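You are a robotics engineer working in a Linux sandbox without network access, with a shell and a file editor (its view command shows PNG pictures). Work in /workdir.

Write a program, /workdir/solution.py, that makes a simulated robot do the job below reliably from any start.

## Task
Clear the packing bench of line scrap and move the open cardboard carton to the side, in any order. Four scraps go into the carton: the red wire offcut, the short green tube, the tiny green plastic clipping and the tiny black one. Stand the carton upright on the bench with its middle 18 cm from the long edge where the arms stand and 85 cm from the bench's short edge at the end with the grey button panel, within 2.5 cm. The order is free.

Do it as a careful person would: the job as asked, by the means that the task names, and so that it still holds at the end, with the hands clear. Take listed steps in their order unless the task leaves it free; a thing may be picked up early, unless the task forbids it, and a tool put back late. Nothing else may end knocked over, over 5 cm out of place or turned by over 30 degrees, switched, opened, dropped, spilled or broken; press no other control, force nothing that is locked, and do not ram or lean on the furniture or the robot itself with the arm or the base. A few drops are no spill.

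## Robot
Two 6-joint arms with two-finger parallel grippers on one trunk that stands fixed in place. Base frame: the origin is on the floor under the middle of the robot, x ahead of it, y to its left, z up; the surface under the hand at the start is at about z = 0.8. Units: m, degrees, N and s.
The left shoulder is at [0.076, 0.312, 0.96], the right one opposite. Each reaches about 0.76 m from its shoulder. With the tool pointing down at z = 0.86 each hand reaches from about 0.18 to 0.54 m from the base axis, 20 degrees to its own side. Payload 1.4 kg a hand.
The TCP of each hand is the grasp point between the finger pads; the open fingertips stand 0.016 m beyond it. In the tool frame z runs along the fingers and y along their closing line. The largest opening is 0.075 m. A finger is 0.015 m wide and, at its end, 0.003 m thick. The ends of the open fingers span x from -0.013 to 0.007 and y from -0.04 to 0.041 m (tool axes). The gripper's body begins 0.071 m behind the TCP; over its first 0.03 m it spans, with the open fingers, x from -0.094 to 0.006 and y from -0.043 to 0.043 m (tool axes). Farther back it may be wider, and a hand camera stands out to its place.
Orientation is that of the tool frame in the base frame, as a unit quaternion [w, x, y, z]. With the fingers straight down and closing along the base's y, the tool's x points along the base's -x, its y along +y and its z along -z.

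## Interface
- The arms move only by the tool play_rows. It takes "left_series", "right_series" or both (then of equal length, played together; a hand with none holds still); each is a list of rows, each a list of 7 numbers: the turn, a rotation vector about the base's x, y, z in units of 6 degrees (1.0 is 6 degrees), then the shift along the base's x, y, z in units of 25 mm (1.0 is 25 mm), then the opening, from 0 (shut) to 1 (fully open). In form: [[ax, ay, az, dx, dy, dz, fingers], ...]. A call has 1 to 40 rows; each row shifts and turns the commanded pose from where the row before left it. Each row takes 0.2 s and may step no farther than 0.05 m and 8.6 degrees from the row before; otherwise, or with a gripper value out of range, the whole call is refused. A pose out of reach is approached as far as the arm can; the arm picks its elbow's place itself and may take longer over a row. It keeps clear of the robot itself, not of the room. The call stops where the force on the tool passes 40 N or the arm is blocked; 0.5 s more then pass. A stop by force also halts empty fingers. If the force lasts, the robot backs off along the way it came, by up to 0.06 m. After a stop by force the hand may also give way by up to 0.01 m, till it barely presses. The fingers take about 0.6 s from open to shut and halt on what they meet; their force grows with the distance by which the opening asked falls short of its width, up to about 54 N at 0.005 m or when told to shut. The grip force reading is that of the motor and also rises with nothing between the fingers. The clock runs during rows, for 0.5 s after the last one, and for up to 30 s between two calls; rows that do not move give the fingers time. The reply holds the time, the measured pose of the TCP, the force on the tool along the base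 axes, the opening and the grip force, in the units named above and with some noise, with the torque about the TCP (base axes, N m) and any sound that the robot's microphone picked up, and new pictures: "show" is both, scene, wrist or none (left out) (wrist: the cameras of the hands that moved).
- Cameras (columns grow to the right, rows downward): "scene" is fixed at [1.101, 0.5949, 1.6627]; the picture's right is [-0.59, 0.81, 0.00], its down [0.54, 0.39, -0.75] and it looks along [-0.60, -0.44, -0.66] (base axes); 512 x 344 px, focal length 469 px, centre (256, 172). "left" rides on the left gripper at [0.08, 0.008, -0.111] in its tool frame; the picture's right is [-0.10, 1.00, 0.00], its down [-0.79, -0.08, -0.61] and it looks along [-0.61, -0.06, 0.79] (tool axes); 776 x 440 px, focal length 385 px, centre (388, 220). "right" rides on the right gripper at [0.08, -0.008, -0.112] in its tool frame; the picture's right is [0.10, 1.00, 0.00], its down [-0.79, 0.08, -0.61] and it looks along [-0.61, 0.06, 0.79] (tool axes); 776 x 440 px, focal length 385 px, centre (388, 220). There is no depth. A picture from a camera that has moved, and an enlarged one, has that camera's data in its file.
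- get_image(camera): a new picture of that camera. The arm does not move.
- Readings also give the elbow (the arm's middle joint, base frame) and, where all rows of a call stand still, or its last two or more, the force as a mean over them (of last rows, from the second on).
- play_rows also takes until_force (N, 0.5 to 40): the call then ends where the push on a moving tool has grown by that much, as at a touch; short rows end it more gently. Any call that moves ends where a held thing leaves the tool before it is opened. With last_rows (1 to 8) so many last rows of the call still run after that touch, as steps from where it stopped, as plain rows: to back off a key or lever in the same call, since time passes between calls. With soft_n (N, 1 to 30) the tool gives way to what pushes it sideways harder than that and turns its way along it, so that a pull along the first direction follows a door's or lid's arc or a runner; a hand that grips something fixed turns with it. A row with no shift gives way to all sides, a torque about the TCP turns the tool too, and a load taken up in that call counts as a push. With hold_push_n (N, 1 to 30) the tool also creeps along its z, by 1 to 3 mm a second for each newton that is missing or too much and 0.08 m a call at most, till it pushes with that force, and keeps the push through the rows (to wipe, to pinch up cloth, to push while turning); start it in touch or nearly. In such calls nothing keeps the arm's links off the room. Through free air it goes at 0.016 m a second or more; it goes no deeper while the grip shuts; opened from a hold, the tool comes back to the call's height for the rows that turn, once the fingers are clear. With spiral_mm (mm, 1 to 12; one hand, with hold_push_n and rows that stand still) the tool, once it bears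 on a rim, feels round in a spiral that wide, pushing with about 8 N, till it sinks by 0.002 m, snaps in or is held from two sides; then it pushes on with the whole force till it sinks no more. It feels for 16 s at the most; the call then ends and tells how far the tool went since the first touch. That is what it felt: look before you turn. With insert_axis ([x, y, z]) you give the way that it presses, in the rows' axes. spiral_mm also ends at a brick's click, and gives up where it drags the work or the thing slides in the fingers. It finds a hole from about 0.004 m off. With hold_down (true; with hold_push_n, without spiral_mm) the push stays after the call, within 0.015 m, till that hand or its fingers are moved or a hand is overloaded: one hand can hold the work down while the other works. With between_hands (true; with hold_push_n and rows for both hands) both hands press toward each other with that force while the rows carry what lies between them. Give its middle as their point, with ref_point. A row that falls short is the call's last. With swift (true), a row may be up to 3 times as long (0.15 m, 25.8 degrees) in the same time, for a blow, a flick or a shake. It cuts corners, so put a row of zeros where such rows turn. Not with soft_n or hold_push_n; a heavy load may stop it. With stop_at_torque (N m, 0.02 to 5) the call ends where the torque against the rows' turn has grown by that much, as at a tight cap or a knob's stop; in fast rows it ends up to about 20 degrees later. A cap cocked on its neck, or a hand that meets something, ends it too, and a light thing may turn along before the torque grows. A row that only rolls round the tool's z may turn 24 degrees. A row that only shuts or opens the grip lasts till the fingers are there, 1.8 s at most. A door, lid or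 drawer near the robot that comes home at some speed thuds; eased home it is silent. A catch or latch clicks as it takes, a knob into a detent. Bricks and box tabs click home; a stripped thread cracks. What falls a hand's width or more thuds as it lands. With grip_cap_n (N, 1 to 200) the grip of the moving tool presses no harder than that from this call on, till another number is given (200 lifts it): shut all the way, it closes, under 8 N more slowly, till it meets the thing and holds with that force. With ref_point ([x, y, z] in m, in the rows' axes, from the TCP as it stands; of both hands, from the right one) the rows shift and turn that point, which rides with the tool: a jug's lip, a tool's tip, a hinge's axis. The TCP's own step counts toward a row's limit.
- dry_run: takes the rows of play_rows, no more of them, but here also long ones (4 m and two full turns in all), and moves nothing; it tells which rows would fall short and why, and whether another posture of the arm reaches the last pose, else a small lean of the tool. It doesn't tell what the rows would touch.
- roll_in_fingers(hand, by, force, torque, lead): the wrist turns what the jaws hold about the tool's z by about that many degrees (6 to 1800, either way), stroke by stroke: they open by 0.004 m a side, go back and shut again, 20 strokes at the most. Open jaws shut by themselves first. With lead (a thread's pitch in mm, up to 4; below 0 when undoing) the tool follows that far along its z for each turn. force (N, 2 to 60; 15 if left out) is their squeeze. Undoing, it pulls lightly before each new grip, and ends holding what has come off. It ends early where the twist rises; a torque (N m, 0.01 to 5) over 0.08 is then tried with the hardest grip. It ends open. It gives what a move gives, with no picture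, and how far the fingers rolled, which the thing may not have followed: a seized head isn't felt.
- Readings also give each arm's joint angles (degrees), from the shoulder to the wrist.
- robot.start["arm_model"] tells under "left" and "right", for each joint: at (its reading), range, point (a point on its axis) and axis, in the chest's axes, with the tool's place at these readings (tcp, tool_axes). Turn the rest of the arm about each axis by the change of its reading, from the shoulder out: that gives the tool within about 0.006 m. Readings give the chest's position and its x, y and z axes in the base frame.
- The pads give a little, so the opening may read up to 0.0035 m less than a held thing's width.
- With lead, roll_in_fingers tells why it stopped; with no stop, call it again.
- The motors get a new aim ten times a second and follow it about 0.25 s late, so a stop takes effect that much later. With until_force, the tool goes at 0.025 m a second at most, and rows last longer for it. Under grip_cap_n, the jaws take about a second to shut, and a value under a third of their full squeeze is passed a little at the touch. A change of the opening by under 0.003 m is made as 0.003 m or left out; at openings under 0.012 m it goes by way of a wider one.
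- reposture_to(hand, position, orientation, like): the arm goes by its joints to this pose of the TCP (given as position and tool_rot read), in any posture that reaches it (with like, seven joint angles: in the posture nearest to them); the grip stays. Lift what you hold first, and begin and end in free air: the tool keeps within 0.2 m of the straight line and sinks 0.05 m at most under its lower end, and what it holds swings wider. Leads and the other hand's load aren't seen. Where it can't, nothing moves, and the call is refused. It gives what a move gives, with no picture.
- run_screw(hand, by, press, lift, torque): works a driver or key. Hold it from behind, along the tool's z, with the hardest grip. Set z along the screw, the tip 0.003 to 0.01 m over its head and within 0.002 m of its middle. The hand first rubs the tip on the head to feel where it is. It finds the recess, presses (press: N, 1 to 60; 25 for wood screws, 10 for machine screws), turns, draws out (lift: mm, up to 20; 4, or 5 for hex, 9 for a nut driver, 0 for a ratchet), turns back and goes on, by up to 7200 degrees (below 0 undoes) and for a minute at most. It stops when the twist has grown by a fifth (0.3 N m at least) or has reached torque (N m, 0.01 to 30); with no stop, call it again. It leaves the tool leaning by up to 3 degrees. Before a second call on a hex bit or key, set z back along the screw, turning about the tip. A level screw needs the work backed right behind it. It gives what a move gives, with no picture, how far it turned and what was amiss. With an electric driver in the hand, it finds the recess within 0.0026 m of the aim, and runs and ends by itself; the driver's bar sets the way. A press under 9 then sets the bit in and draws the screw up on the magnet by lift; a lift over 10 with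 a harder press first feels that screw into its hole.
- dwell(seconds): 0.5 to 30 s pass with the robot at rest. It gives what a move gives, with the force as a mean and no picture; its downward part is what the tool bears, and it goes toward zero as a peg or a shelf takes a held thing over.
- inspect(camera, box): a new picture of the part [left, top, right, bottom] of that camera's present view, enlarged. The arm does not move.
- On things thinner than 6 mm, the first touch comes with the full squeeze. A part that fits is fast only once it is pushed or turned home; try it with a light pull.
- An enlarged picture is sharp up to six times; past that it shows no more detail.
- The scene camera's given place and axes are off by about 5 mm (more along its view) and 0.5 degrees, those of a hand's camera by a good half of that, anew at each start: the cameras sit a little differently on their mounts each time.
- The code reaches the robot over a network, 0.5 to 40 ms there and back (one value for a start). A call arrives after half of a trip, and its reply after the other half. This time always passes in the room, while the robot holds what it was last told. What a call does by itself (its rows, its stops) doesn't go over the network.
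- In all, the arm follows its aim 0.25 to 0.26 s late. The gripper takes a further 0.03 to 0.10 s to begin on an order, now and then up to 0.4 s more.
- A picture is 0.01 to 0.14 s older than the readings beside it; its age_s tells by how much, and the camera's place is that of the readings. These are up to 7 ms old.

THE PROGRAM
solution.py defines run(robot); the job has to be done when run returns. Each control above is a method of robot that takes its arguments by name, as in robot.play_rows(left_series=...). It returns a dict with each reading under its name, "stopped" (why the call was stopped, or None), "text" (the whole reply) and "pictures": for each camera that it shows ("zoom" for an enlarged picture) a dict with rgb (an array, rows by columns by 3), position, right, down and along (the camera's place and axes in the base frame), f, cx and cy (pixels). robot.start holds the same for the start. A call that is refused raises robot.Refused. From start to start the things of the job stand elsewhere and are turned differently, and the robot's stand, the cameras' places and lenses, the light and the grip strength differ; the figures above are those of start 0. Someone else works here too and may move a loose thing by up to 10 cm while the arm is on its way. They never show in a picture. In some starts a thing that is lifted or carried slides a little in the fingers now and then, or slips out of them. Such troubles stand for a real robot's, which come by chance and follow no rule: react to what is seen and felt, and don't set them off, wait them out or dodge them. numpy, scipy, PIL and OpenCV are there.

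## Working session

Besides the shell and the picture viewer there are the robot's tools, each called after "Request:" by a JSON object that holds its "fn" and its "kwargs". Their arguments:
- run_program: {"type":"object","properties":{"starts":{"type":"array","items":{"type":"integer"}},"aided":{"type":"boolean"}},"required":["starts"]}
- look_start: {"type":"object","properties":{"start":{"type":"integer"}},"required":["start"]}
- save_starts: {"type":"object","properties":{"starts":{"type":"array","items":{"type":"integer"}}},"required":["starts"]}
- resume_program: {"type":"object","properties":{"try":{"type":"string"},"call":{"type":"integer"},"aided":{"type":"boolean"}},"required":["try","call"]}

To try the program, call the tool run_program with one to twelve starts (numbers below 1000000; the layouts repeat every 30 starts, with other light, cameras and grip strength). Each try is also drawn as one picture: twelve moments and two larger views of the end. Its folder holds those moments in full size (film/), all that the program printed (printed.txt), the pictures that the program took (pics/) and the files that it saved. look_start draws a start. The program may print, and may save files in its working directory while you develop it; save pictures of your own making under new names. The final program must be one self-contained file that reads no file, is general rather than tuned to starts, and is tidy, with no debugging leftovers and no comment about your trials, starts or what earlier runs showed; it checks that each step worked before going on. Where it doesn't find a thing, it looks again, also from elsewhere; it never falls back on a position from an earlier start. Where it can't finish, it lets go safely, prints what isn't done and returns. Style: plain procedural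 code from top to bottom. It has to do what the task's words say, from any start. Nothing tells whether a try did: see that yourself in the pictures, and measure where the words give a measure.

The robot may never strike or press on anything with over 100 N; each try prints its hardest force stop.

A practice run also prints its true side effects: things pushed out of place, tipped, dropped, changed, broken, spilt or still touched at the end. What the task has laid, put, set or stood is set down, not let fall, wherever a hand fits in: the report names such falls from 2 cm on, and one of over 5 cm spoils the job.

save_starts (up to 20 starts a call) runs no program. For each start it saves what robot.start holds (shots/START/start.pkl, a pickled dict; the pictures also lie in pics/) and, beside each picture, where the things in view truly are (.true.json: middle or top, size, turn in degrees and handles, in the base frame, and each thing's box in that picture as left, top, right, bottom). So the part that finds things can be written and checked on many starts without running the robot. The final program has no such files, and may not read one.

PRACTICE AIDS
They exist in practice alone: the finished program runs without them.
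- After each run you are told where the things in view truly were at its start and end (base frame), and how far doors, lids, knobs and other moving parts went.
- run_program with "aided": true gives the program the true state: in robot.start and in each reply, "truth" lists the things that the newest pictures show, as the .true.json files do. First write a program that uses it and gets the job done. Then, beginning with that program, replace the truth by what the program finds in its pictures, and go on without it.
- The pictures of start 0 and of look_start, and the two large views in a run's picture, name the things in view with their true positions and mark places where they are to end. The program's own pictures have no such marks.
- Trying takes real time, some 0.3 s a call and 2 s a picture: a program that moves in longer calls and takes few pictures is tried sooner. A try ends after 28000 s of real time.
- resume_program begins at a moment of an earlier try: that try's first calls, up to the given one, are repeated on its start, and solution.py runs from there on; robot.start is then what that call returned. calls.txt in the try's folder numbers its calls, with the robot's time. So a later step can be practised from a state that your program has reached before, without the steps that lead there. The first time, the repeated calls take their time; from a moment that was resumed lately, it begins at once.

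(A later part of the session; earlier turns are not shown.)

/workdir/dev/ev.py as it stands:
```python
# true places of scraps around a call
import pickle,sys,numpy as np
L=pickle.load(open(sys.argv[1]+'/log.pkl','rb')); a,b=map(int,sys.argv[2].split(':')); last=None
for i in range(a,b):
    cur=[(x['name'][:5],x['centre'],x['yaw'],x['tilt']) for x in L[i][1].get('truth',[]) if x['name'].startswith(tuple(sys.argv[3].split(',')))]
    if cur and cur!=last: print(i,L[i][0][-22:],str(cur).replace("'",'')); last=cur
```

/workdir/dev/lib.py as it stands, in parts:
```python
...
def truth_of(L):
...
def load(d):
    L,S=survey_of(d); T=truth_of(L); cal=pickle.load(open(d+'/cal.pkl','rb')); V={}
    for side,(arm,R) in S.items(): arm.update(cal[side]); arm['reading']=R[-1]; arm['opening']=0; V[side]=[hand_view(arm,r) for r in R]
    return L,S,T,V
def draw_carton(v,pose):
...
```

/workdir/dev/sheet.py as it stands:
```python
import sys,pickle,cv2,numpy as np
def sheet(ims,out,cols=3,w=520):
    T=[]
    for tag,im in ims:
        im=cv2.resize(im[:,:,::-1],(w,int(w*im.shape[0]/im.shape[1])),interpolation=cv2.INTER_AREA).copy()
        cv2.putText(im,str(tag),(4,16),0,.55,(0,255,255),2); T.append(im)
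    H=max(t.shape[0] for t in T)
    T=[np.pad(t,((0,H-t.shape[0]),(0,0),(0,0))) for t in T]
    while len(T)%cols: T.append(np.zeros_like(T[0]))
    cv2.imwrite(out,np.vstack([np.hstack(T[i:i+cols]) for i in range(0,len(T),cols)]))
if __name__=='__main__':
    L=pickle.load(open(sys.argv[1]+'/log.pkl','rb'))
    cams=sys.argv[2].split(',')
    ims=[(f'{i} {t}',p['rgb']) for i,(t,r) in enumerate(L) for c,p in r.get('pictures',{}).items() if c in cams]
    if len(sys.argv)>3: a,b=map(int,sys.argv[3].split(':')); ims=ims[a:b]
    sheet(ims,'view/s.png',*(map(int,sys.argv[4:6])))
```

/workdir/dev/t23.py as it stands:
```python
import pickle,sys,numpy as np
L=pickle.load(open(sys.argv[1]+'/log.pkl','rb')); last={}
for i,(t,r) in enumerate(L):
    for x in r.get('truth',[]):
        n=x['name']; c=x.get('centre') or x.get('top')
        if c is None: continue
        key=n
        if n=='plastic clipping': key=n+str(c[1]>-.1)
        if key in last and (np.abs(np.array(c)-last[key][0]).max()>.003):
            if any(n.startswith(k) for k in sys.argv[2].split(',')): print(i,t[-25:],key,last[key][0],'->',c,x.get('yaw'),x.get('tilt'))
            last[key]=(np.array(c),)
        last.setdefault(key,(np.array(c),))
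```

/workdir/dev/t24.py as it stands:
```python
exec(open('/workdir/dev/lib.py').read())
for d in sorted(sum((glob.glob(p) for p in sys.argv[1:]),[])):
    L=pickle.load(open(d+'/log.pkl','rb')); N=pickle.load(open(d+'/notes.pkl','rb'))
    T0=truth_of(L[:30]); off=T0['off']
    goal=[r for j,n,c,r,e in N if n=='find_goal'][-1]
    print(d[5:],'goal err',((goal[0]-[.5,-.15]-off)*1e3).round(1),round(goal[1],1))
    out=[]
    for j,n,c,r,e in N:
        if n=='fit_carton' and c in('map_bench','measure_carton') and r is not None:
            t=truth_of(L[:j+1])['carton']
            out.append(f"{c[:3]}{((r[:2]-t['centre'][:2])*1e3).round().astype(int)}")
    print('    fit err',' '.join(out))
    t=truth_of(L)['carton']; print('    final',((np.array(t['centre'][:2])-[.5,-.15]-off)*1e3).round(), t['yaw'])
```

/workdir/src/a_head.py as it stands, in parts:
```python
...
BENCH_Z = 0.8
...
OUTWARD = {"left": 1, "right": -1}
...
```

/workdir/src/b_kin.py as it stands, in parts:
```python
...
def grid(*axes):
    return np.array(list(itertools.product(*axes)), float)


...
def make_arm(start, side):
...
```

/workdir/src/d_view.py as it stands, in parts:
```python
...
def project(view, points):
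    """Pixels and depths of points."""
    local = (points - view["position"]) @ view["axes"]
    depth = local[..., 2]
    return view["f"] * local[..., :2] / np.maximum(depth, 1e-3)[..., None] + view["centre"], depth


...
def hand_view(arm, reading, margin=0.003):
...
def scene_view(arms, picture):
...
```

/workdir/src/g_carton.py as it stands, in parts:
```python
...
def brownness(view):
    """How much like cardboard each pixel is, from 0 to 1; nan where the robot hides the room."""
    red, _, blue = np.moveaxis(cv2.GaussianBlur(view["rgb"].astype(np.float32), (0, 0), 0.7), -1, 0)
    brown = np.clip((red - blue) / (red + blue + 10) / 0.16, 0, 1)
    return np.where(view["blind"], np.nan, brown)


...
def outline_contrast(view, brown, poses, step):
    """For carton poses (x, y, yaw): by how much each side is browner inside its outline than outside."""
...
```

Request:
{"fn": "run_program", "kwargs": {"starts": [2,46,47,48,50,51,52,56,58,59,32,57], "aided": true}}

```text
start 2: the program ran to its end; ended at 321 s after 152 calls; force stops 0; side effects: none; picture: runs/012_start2/film.png
truly, at the start (base frame, m): red wire offcut middle [0.579, 0.513, 0.804], turned 86.0 degrees; open cardboard box middle [0.55, 0.038, 0.89], turned -90.0 degrees; plastic clipping middle [0.588, 0.376, 0.803], turned -106.0 degrees; packing bench top [0.83, 0.025, 0.8], turned -90.0 degrees; green tube offcut middle [0.624, -0.506, 0.804], turned 63.0 degrees; plastic clipping middle [0.567, -0.544, 0.803], turned 100.0 degrees; pen middle [0.73, 0.5, 0.805], turned -96.0 degrees; marker pen middle [0.8, 0.48, 0.809], turned -82.0 degrees
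truly, at the end (base frame, m): red wire offcut middle [0.644, -0.144, 0.81], turned -71.0 degrees; open cardboard box middle [0.597, -0.149, 0.89], turned -90.0 degrees; plastic clipping middle [0.603, -0.203, 0.809], turned 112.0 degrees; packing bench top [0.83, 0.025, 0.8], turned -90.0 degrees; green tube offcut middle [0.606, -0.147, 0.81], turned 72.0 degrees
truly, parts that move: tare key slides from 0 (shut) to 2 (open) mm: -0 at the start, -0 to -0 on the way, -0 at the end
Done: the four scraps lie in the carton, and the carton stands at its place.

start 46: the program ran to its end; ended at 319 s after 153 calls; force stops 0; side effects: none; picture: runs/012_start46/film.png
truly, at the start (base frame, m): red wire offcut middle [0.594, 0.44, 0.804], turned -103.0 degrees; open cardboard box middle [0.478, 0.047, 0.89], turned -90.0 degrees; plastic clipping middle [0.469, 0.371, 0.803], turned -32.0 degrees; packing bench top [0.78, 0.075, 0.8], turned -90.0 degrees; green tube offcut middle [0.59, -0.412, 0.804], turned 127.0 degrees; pen middle [0.68, 0.55, 0.805], turned -96.0 degrees; shipping label middle [0.69, -0.59, 0.801], turned -85.0 degrees
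truly, at the end (base frame, m): red wire offcut middle [0.543, -0.125, 0.81], turned 106.0 degrees; open cardboard box middle [0.548, -0.095, 0.89], turned -89.0 degrees; plastic clipping middle [0.586, -0.066, 0.809], turned 69.0 degrees; packing bench top [0.78, 0.075, 0.8], turned -90.0 degrees; green tube offcut middle [0.587, -0.125, 0.81], turned 127.0 degrees
truly, parts that move: tare key slides from 0 (shut) to 2 (open) mm: -0 at the start, -0 to -0 on the way, -0 at the end
Done: the four scraps lie in the carton, and the carton stands at its place.

start 47: the program ran to its end; ended at 325 s after 157 calls; force stops 0; side effects: none; picture: runs/012_start47/film.png
truly, at the start (base frame, m): red wire offcut middle [0.452, 0.538, 0.804], turned 144.0 degrees; open cardboard box middle [0.481, 0.004, 0.89], turned -90.0 degrees; packing bench top [0.68, 0.025, 0.8], turned -90.0 degrees; pen middle [0.58, 0.5, 0.805], turned -96.0 degrees; marker pen middle [0.65, 0.48, 0.809], turned -82.0 degrees; packing tape roll middle [0.61, 0.7, 0.824], turned -90.0 degrees; shipping label middle [0.59, -0.64, 0.801], turned -85.0 degrees; shipping label middle [0.68, -0.63, 0.801], turned -94.0 degrees
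truly, at the end (base frame, m): red wire offcut middle [0.471, -0.177, 0.81], turned 62.0 degrees; open cardboard box middle [0.448, -0.151, 0.89], turned -90.0 degrees; plastic clipping middle [0.419, -0.152, 0.809], turned -76.0 degrees; packing bench top [0.68, 0.025, 0.8], turned -90.0 degrees
truly, parts that move: barcode scanner trigger turns from 0 (shut) to 12 (open) degrees: -0 at the start, -0 to -0 on the way, -0 at the end; tare key slides from 0 (shut) to 2 (open) mm: -0 at the start, -0 to -0 on the way, -0 at the end
Done: the four scraps lie in the carton, and the carton stands at its place.

start 48: the program ran to its end; ended at 311 s after 147 calls; force stops 0; side effects: none; picture: runs/012_start48/film.png
truly, at the start (base frame, m): red wire offcut middle [0.392, 0.536, 0.804], turned 174.0 degrees; open cardboard box middle [0.438, 0.067, 0.89], turned -90.0 degrees; plastic clipping middle [0.518, 0.408, 0.803], turned -142.0 degrees; packing bench top [0.73, 0.075, 0.8], turned -90.0 degrees; green tube offcut middle [0.436, -0.442, 0.804], turned -5.0 degrees; plastic clipping middle [0.498, -0.493, 0.803], turned 2.0 degrees; pen middle [0.63, 0.55, 0.805], turned -96.0 degrees; marker pen middle [0.7, 0.53, 0.809], turned -82.0 degrees; shipping label middle [0.64, -0.59, 0.801], turned -85.0 degrees; packing tape roll middle [0.66, 0.75, 0.824], turned -90.0 degrees; shipping label middle [0.73, -0.58, 0.801], turned -94.0 degrees
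truly, at the end (base frame, m): red wire offcut middle [0.494, -0.131, 0.81], turned 104.0 degrees; open cardboard box middle [0.497, -0.106, 0.89], turned -90.0 degrees; plastic clipping middle [0.536, -0.079, 0.809], turned -114.0 degrees; packing bench top [0.73, 0.075, 0.8], turned -90.0 degrees; green tube offcut middle [0.469, -0.127, 0.81], turned -75.0 degrees
truly, parts that move: barcode scanner trigger turns from 0 (shut) to 12 (open) degrees: -0 at the start, -0 to -0 on the way, -0 at the end; tare key slides from 0 (shut) to 2 (open) mm: -0 at the start, -0 to -0 on the way, -0 at the end
Done: the four scraps lie in the carton, and the carton stands at its place.

start 50: the program ran to its end; ended at 313 s after 152 calls; force stops 0; side effects: none; picture: runs/012_start50/film.png
truly, at the start (base frame, m): red wire offcut middle [0.425, 0.588, 0.804], turned 56.0 degrees; open cardboard box middle [0.496, 0.032, 0.89], turned -90.0 degrees; plastic clipping middle [0.556, 0.438, 0.803], turned -173.0 degrees; packing bench top [0.73, 0.075, 0.8], turned -90.0 degrees; green tube offcut middle [0.476, -0.506, 0.804], turned 104.0 degrees; plastic clipping middle [0.379, -0.409, 0.803], turned -35.0 degrees; shipping label middle [0.64, -0.59, 0.801], turned -85.0 degrees; pen middle [0.63, 0.55, 0.805], turned -96.0 degrees; shipping label middle [0.73, -0.58, 0.801], turned -94.0 degrees; packing tape roll middle [0.66, 0.75, 0.824], turned -90.0 degrees
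truly, at the end (base frame, m): red wire offcut middle [0.496, -0.126, 0.81], turned -77.0 degrees; open cardboard box middle [0.488, -0.101, 0.89], turned -90.0 degrees; plastic clipping middle [0.524, -0.072, 0.809], turned -114.0 degrees; packing bench top [0.73, 0.075, 0.8], turned -90.0 degrees; green tube offcut middle [0.459, -0.128, 0.81], turned 105.0 degrees; plastic clipping middle [0.492, -0.045, 0.809], turned 65.0 degrees
truly, parts that move: barcode scanner trigger turns from 0 (shut) to 12 (open) degrees: -0 at the start, -0 to -0 on the way, -0 at the end; tare key slides from 0 (shut) to 2 (open) mm: -0 at the start, -0 to -0 on the way, -0 at the end
Done: the four scraps lie in the carton, and the carton stands at its place.

start 51: the program ran to its end; ended at 368 s after 174 calls; force stops 0; side effects: none; picture: runs/012_start51/film.png
truly, at the start (base frame, m): red wire offcut middle [0.346, 0.548, 0.804], turned 9.0 degrees; open cardboard box middle [0.403, 0.207, 0.89], turned -90.0 degrees; plastic clipping middle [0.48, 0.549, 0.803], turned -47.0 degrees; packing bench top [0.68, 0.075, 0.8], turned -90.0 degrees; green tube offcut middle [0.437, -0.42, 0.804], turned 33.0 degrees; plastic clipping middle [0.575, -0.319, 0.803], turned -144.0 degrees; pen middle [0.58, 0.55, 0.805], turned -96.0 degrees; shipping label middle [0.59, -0.59, 0.801], turned -85.0 degrees; packing tape roll middle [0.61, 0.75, 0.824], turned -90.0 degrees; marker pen middle [0.65, 0.53, 0.809], turned -82.0 degrees; shipping label middle [0.68, -0.58, 0.801], turned -94.0 degrees
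truly, at the end (base frame, m): red wire offcut middle [0.427, -0.095, 0.81], turned -80.0 degrees; open cardboard box middle [0.446, -0.099, 0.89], turned -90.0 degrees; plastic clipping middle [0.482, -0.106, 0.809], turned -65.0 degrees; green tube offcut middle [0.45, -0.066, 0.81], turned 59.0 degrees
truly, parts that move: barcode scanner trigger turns from 0 (shut) to 12 (open) degrees: -0 at the start, -0 to -0 on the way, -0 at the end; tare key slides from 0 (shut) to 2 (open) mm: -0 at the start, -0 to -0 on the way, -0 at the end
Done: the four scraps lie in the carton, and the carton stands at its place.

start 52: the program ran to its end; ended at 377 s after 171 calls; force stops 0; side effects: none; picture: runs/012_start52/film.png
truly, at the start (base frame, m): red wire offcut middle [0.342, 0.532, 0.804], turned 155.0 degrees; open cardboard box middle [0.475, 0.231, 0.89], turned -90.0 degrees; plastic clipping middle [0.502, 0.535, 0.803], turned -91.0 degrees; packing bench top [0.68, 0.075, 0.8], turned -90.0 degrees; green tube offcut middle [0.417, -0.404, 0.804], turned -167.0 degrees; plastic clipping middle [0.581, -0.411, 0.803], turned -143.0 degrees; pen middle [0.58, 0.55, 0.805], turned -96.0 degrees; shipping label middle [0.59, -0.59, 0.801], turned -85.0 degrees; packing tape roll middle [0.61, 0.75, 0.824], turned -90.0 degrees; marker pen middle [0.65, 0.53, 0.809], turned -82.0 degrees; shipping label middle [0.68, -0.58, 0.801], turned -94.0 degrees
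truly, at the end (base frame, m): red wire offcut middle [0.435, -0.129, 0.81], turned 90.0 degrees; open cardboard box middle [0.44, -0.101, 0.89], turned -90.0 degrees; plastic clipping middle [0.479, -0.072, 0.809], turned -122.0 degrees; green tube offcut middle [0.413, -0.092, 0.81], turned -98.0 degrees
truly, parts that move: barcode scanner trigger turns from 0 (shut) to 12 (open) degrees: -0 at the start, -0 to -0 on the way, -0 at the end; tare key slides from 0 (shut) to 2 (open) mm: -0 at the start, -0 to -0 on the way, -0 at the end
Done: the four scraps lie in the carton, and the carton stands at its place.

start 56: the program ran to its end; ended at 338 s after 161 calls; force stops 0; side effects: none; picture: runs/012_start56/film.png
truly, at the start (base frame, m): red wire offcut middle [0.437, 0.475, 0.804], turned -141.0 degrees; open cardboard box middle [0.519, 0.008, 0.89], turned -90.0 degrees; plastic clipping middle [0.506, 0.308, 0.803], turned -92.0 degrees; packing bench top [0.68, 0.025, 0.8], turned -90.0 degrees; green tube offcut middle [0.51, -0.476, 0.804], turned 46.0 degrees; plastic clipping middle [0.362, -0.38, 0.803], turned -113.0 degrees; pen middle [0.58, 0.5, 0.805], turned -96.0 degrees; marker pen middle [0.65, 0.48, 0.809], turned -82.0 degrees; shipping label middle [0.59, -0.64, 0.801], turned -85.0 degrees; shipping label middle [0.68, -0.63, 0.801], turned -94.0 degrees; small cardboard box middle [0.82, 0.43, 0.845], turned -93.0 degrees
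truly, at the end (base frame, m): red wire offcut middle [0.452, -0.165, 0.81], turned 119.0 degrees; open cardboard box middle [0.448, -0.156, 0.89], turned -90.0 degrees; plastic clipping middle [0.423, -0.183, 0.809], turned -77.0 degrees; packing bench top [0.68, 0.025, 0.8], turned -90.0 degrees
truly, parts that move: barcode scanner trigger turns from 0 (shut) to 12 (open) degrees: -0 at the start, -0 to -0 on the way, -0 at the end; tare key slides from 0 (shut) to 2 (open) mm: -0 at the start, -0 to -0 on the way, -0 at the end
Done: the four scraps lie in the carton, and the carton stands at its place.

start 58: the program ran to its end; ended at 698 s after 324 calls; force stops 0; side effects: none; picture: runs/012_start58/film.png
truly, at the start (base frame, m): red wire offcut middle [0.485, 0.293, 0.804], turned 158.0 degrees; open cardboard box middle [0.464, 0.003, 0.89], turned -90.0 degrees; plastic clipping middle [0.633, 0.318, 0.803], turned -54.0 degrees; packing bench top [0.73, 0.025, 0.8], turned -90.0 degrees; green tube offcut middle [0.398, -0.434, 0.804], turned 87.0 degrees; plastic clipping middle [0.509, -0.458, 0.803], turned -44.0 degrees; pen middle [0.63, 0.5, 0.805], turned -96.0 degrees; marker pen middle [0.7, 0.48, 0.809], turned -82.0 degrees; packing tape roll middle [0.66, 0.7, 0.824], turned -90.0 degrees; shipping label middle [0.64, -0.64, 0.801], turned -85.0 degrees
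truly, at the end (base frame, m): red wire offcut middle [0.534, -0.152, 0.81], turned -118.0 degrees; open cardboard box middle [0.5, -0.151, 0.89], turned -91.0 degrees; plastic clipping middle [0.468, -0.238, 0.809], turned -91.0 degrees; packing bench top [0.73, 0.025, 0.8], turned -90.0 degrees; green tube offcut middle [0.466, -0.143, 0.81], turned -97.0 degrees
truly, parts that move: barcode scanner trigger turns from 0 (shut) to 12 (open) degrees: -0 at the start, -0 to -0 on the way, -0 at the end; tare key slides from 0 (shut) to 2 (open) mm: -0 at the start, -0 to -0 on the way, -0 at the end
Not done: the carton isn't seen at its place.

start 59: the program ran to its end; ended at 380 s after 183 calls; force stops 0; side effects: none; picture: runs/012_start59/film.png
truly, at the start (base frame, m): red wire offcut middle [0.502, 0.533, 0.804], turned -46.0 degrees; open cardboard box middle [0.483, 0.131, 0.89], turned -90.0 degrees; packing bench top [0.73, 0.075, 0.8], turned -90.0 degrees; green tube offcut middle [0.354, -0.445, 0.804], turned -150.0 degrees; pen middle [0.63, 0.55, 0.805], turned -96.0 degrees; shipping label middle [0.64, -0.59, 0.801], turned -85.0 degrees; marker pen middle [0.7, 0.53, 0.809], turned -82.0 degrees; packing tape roll middle [0.66, 0.75, 0.824], turned -90.0 degrees; shipping label middle [0.73, -0.58, 0.801], turned -94.0 degrees
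truly, at the end (base frame, m): red wire offcut middle [0.502, -0.099, 0.81], turned -60.0 degrees; open cardboard box middle [0.494, -0.1, 0.89], turned -90.0 degrees; plastic clipping middle [0.467, -0.126, 0.809], turned 103.0 degrees; packing bench top [0.73, 0.075, 0.8], turned -90.0 degrees
truly, parts that move: barcode scanner trigger turns from 0 (shut) to 12 (open) degrees: -0 at the start, -0 to -0 on the way, -0 at the end; tare key slides from 0 (shut) to 2 (open) mm: -0 at the start, -0 to -0 on the way, -0 at the end
Done: the four scraps lie in the carton, and the carton stands at its place.

start 32: the program ran to its end; ended at 382 s after 190 calls; force stops 0; side effects: none; picture: runs/012_start32/film.png
truly, at the start (base frame, m): red wire offcut middle [0.579, 0.513, 0.804], turned 86.0 degrees; open cardboard box middle [0.55, 0.038, 0.89], turned -90.0 degrees; plastic clipping middle [0.588, 0.376, 0.803], turned -106.0 degrees; green tube offcut middle [0.624, -0.506, 0.804], turned 63.0 degrees; plastic clipping middle [0.567, -0.544, 0.803], turned 100.0 degrees; pen middle [0.73, 0.5, 0.805], turned -96.0 degrees; marker pen middle [0.8, 0.48, 0.809], turned -82.0 degrees
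truly, at the end (base frame, m): red wire offcut middle [0.64, -0.171, 0.81], turned -67.0 degrees; open cardboard box middle [0.596, -0.151, 0.89], turned -90.0 degrees; plastic clipping middle [0.601, -0.207, 0.809], turned -69.0 degrees
truly, parts that move: tare key slides from 0 (shut) to 2 (open) mm: -0 at the start, -0 to -0 on the way, -0 at the end
89 [stopped] do_job/pack_scrap/pick_up/move stopped in row 6 (left hand): the held thing left the tool; the commanded pose is now the measured one
Done: the four scraps lie in the carton, and the carton stands at its place.

start 57: the simulator could not run this start; take another
```

```bash
cd /workdir; python3 dev/chk.py 'runs/012*'
```

```text
012_start2 cal [429, 857] slides 1 grips [6.7, 9.0, 6.2, 9.0] F 15 
012_start32 cal [300, 691] slides 1 grips [6.6, 0.0, 9.4, 9.1, 6.2, 9.0] F 14 74:agree-True 94:agree-True
012_start46 cal [457, 518] slides 1 grips [6.6, 9.0, 6.6, 9.0] F 16 
012_start47 cal [468, 851] slides 1 grips [6.7, 9.1, 6.7, 8.9] F 10 58:nofit-come_
012_start48 cal [295, 808] slides 1 grips [6.6, 8.8, 6.6, 8.9] F 12 
012_start50 cal [301, 885] slides 1 grips [6.6, 8.9, 6.6, 8.9] F 9 
012_start51 cal [375, 863] slides 3 grips [6.7, 9.0, 6.4, 9.0] F 11 
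012_start52 cal [246, 641] slides 2 grips [6.7, 8.9, 6.7, 8.9] F 13 120:not-shows_c 126:agree-True 161:nosight-put_ 166:agree-True
012_start56 cal [335, 533] slides 2 grips [6.7, 9.0, 6.7, 9.0] F 10 
012_start58 cal [366, 909] slides 16 grips [6.6, 8.8, 6.6, 8.8] F 10 
012_start59 cal [351, 702] slides 2 grips [6.7, 8.9, 6.5, 0.0, 9.1] F 14 71:nofit-come_ 152:agree-True
```

```bash
cd /workdir && python3 dev/t24.py runs/012_start58; python3 - <<'E'
exec(open('/workdir/dev/lib.py').read())
d='runs/012_start58'
L=pickle.load(open(d+'/log.pkl','rb')); N=pickle.load(open(d+'/notes.pkl','rb'))
arms={s:make_arm(L[0][1],s) for s in OUTWARD}; ims=[]
for j,n,c,res,extra in N:
    if extra: arms[extra['side']].update(extra)
    if n=='fit_carton' and c=='measure_carton':
        t=truth_of(L[:j+1])['carton']; err=res[:2]-t['centre'][:2]; print(j,res,t['centre'][:2],t['yaw'])
        if len(ims)<6 and abs(err).max()>.012:
            for i in(j-2,j-1):
                side=list(L[i][1]['pictures'])[0]; ims.append((i,draw_carton(hand_view(arms[side],L[i][1]),res)))
            for a in arms.values(): a['reading']=L[j-1][1]
            ims.append((j,draw_carton(scene_view(list(arms.values()),L[j][1]['pictures']['scene']),res)))
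L=pickle.load(open('runs/012_start52/log.pkl','rb'))
ims+=[(f'52:{i}',p['rgb']) for i in(120,161) for c,p in L[i][1]['pictures'].items()]
sheet(ims,'view/s.png',3,600)
E
```

```text
012_start58 goal err [-6.3  1.1] 0.8
    fit err map[-2 34] map[-7 -9] mea[-2 33] mea[-1 32] mea[-2 33] mea[-1 33] mea[-1 32] mea[-1 32] mea[-1 32] mea[-1 32] mea[-2 33] mea[-1 33] mea[-2 33] mea[-2 33] mea[-1 33] mea[ 0 32] mea[-1 32] mea[-2 33] mea[-1 32] mea[ 0 32]
    final [ 0. -1.] -91.0
96 [ 0.494 -0.117  0.467] [0.496, -0.15] -90.0
106 [ 0.495 -0.116  0.133] [0.496, -0.148] -90.0
116 [ 0.495 -0.116  0.467] [0.497, -0.149] -90.0
126 [ 0.496 -0.116  0.133] [0.497, -0.149] -90.0
181 [ 0.495 -0.117  0.133] [0.496, -0.149] -90.0
191 [ 0.495 -0.116  0.133] [0.496, -0.148] -90.0
201 [ 0.496 -0.117  0.133] [0.497, -0.149] -90.0
211 [ 0.495 -0.116  0.133] [0.496, -0.148] -90.0
221 [ 0.495 -0.116  0.467] [0.497, -0.149] -90.0
232 [ 0.496 -0.116  0.467] [0.497, -0.149] -90.0
243 [ 0.497 -0.118  0.133] [0.499, -0.151] -90.0
248 [ 0.497 -0.118 -0.2  ] [0.499, -0.151] -90.0
259 [ 0.499 -0.117  0.133] [0.5, -0.15] -90.0
272 [ 0.498 -0.119 -0.533] [0.498, -0.151] -91.0
283 [ 0.497 -0.119 -0.2  ] [0.498, -0.151] -91.0
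296 [ 0.499 -0.118  0.133] [0.501, -0.151] -90.0
309 [ 0.498 -0.12  -0.533] [0.499, -0.152] -91.0
322 [ 0.5   -0.119 -0.2  ] [0.5, -0.151] -91.0
```

View /workdir/view/s.png

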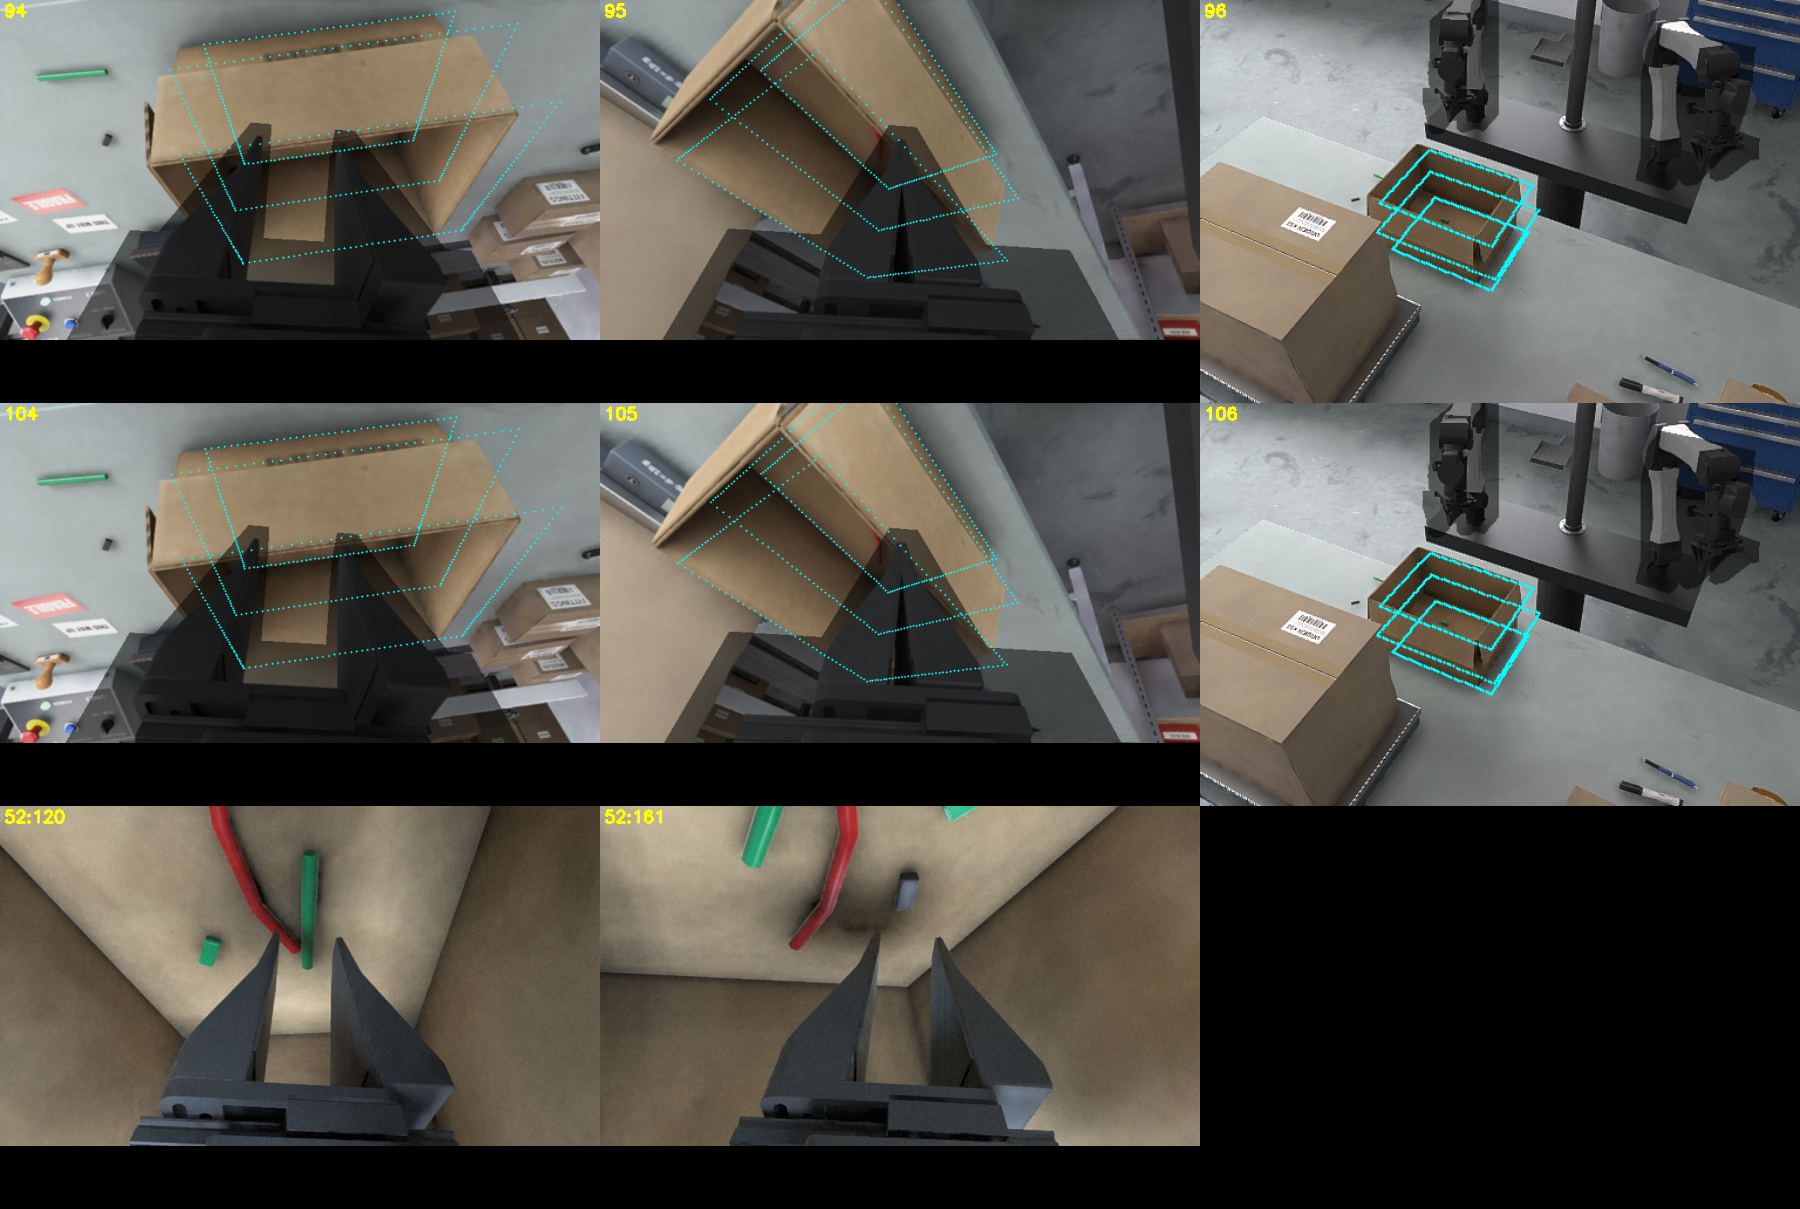

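```bash
cd /workdir && python3 - <<'E'
exec(open('/workdir/dev/lib.py').read())
d='runs/012_start58'
L=pickle.load(open(d+'/log.pkl','rb')); N=pickle.load(open(d+'/notes.pkl','rb'))
arms={s:make_arm(L[0][1],s) for s in OUTWARD}; ims=[]
for j,n,c,res,extra in N:
    if extra: arms[extra['side']].update(extra); print(extra)
    if n=='fit_carton' and j<60: print(j,c,res)
V=[hand_view(arms['left'],L[i][1]) for i in(94,95)]
for v in V:
    b=brownness(v); ims.append(('b',np.repeat((np.nan_to_num(b,nan=.5)*255).astype(np.uint8)[...,None],3,2)))
    ims.append(('true',draw_carton(v,np.array([.496,-.15,0]))))
    for y in(-.16,-.15,-.14,-.13,-.117): print(y,outline_contrast(v,b,np.array([[.496,y,0]]),.0085))
sheet(ims,'view/s.png',2,700)
E
```

```text
{'side': 'left', 'offsets': array([-0.001,  0.069,  0.102, -1.878, -0.455, -0.854]), 'sag': array([0.   , 1.818, 1.986, 0.581, 0.267, 0.   ]), 'mount': array([-0.003,  0.002,  0.   ,  0.033,  0.364,  0.248])}
{'side': 'right', 'offsets': array([-0.001,  0.426,  0.339,  0.1  , -2.226,  1.353]), 'sag': array([ 0.   ,  1.865,  3.497, -0.235,  0.946,  0.   ]), 'mount': array([ 0.004, -0.002, -0.001, -0.107,  0.048,  0.077])}
29 map_bench [ 0.513  0.003 -0.667]
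30 map_bench [ 0.508 -0.04  -1.   ]
32 come_above [ 0.513  0.003 -1.   ]
44 come_above [ 0.515  0.003 -1.   ]
58 come_above [ 0.514  0.005 -1.   ]Traceback (most recent call last):
  File "<stdin>", line 8, in <module>
  File "<string>", line 323, in hand_view
KeyError: 'left'
```

View /workdir/view/s.png

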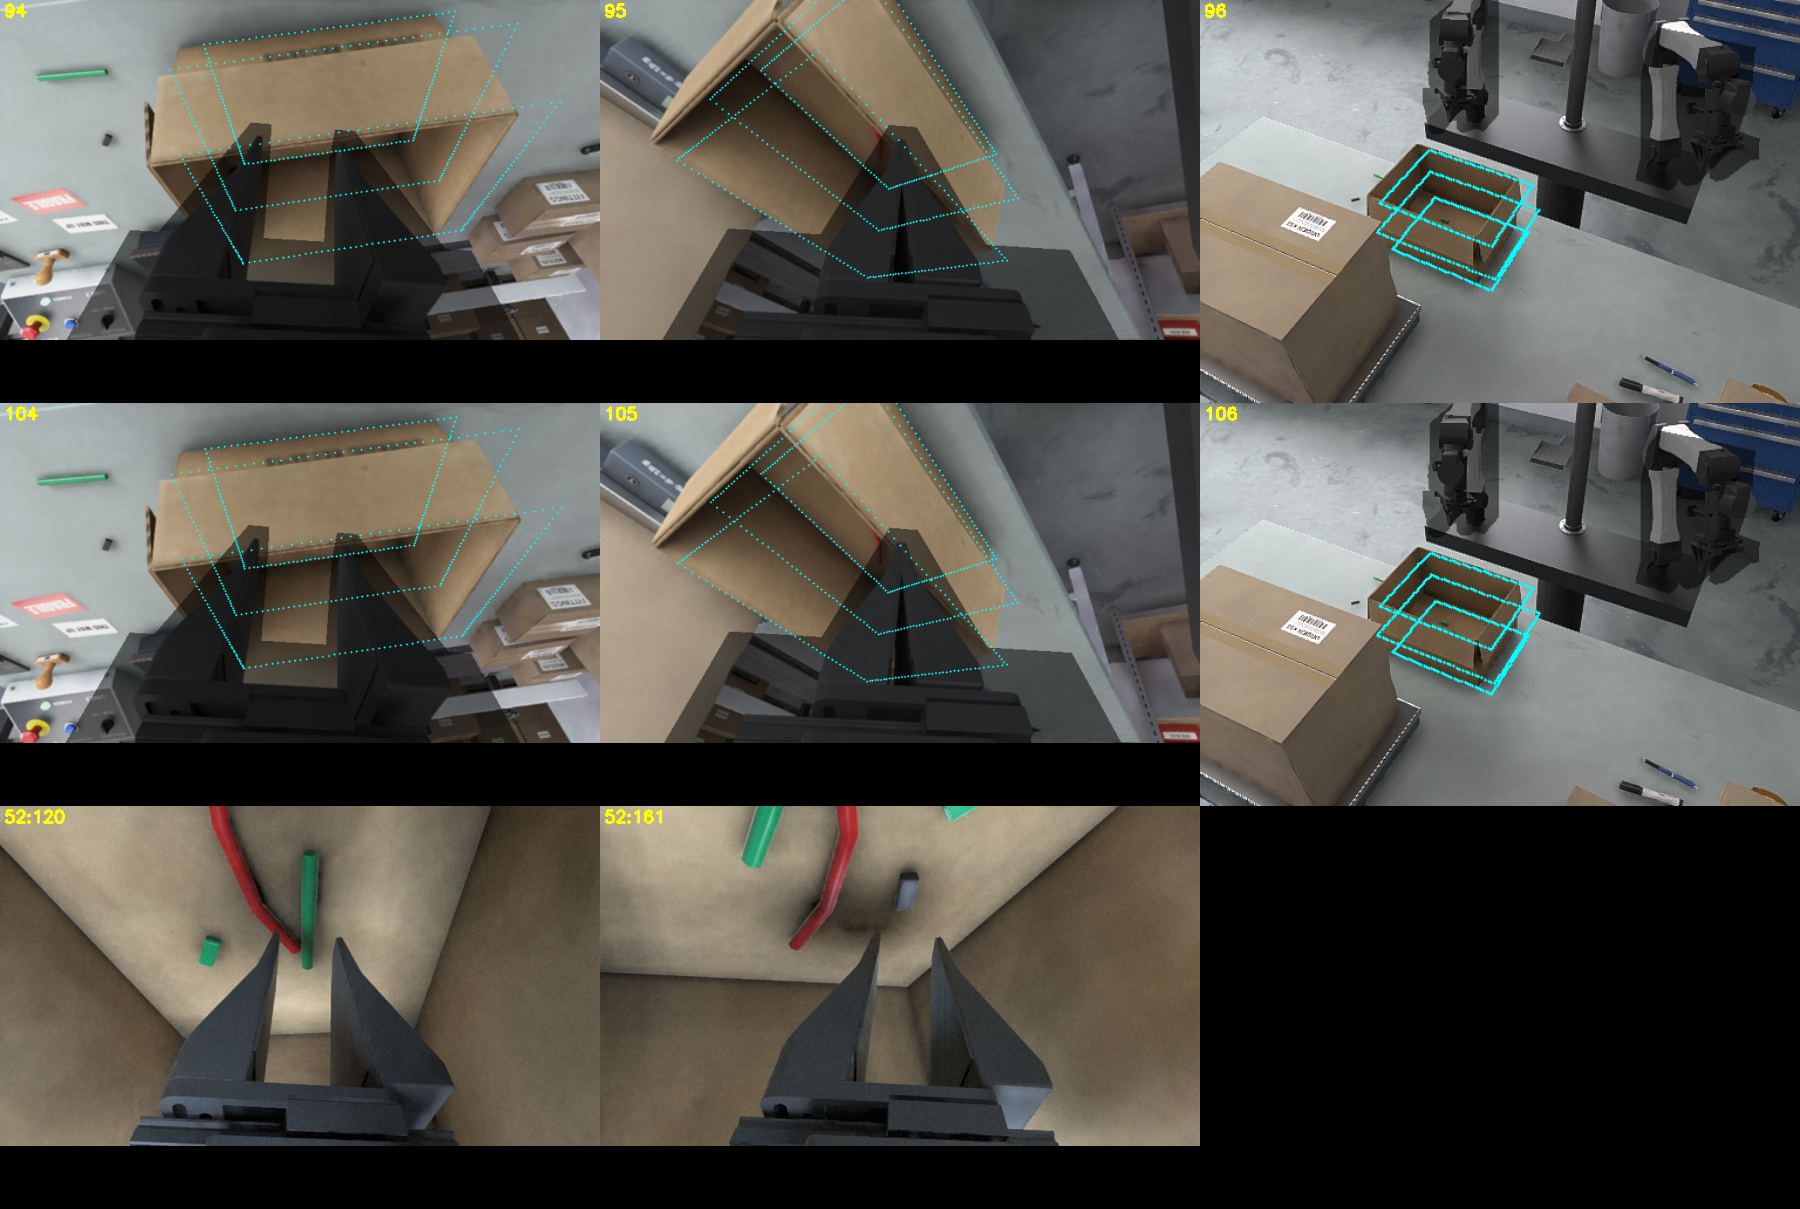

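```bash
cd /workdir && python3 dev/ev.py runs/012_start58 0:32 open; for d in runs/011_start* runs/012_start*; do [ -f $d/log.pkl ] && python3 dev/t23.py $d open | grep -v slide_carton | cut -c1-140 | sed "s|^|$d |"; done; cat > dev/t27.py <<'E'
exec(open('/workdir/dev/lib.py').read())
B=[];C=[]
def med(view,place):
    px,_=project(view,np.r_[place,BENCH_Z]+grid(*[np.linspace(-.03,.03,13)]*2,[0])); r,_,b=np.moveaxis(view['rgb'].astype(float),-1,0); x=np.where(view['blind'],np.nan,(r-b)/(r+b+10))
    return np.nanmedian(ndimage.map_coordinates(x,px.T[::-1],order=0,cval=np.nan))
for d in sorted(glob.glob('runs/01[012]*')):
    try: L=pickle.load(open(d+'/log.pkl','rb')); N=pickle.load(open(d+'/notes.pkl','rb'))
    except Exception: continue
    arms={s:make_arm(L[0][1],s) for s in OUTWARD}
    for j,n,c,res,extra in N:
        if extra: arms[extra['side']].update(extra)
        if n=='sight_close' and res:
            side=list(L[j][1]['pictures'])[0]; (B if c=='pick_up' else C).append(med(hand_view(arms[side],L[j][1]),res['at']))
print(np.percentile(B,[0,5,50,95,100]),np.percentile(C,[0,5,50,95,100]))
E
python3 dev/t27.py
```

```text
0 start [(open , [0.464, 0.003, 0.89], -90.0, 0)]
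18 vey/take_pictures/move [(open , [0.515, -0.031, 0.89], -91.0, 0)]
runs/011_start31 165 t_down/let_go/set_fingers open cardboard box [0.455 0.002 0.89 ] -> [0.451, 0.004, 0.89] -89.0 0
runs/011_start36 53 t_down/let_go/set_fingers open cardboard box [0.511 0.151 0.89 ] -> [0.508, 0.15, 0.89] -90.0 0
runs/011_start43 169 t_down/let_go/set_fingers open cardboard box [ 0.42  -0.055  0.89 ] -> [0.417, -0.056, 0.89] -91.0 0
runs/012_start58 18 survey/take_pictures/move open cardboard box [0.464 0.003 0.89 ] -> [0.515, -0.031, 0.89] -91.0 0
runs/012_start59 97 t_down/let_go/set_fingers open cardboard box [0.456 0.003 0.89 ] -> [0.456, -0.001, 0.89] -90.0 0
[-0.138 -0.105 -0.042  0.026  0.041] [0.111 0.168 0.235 0.313 0.357]
```

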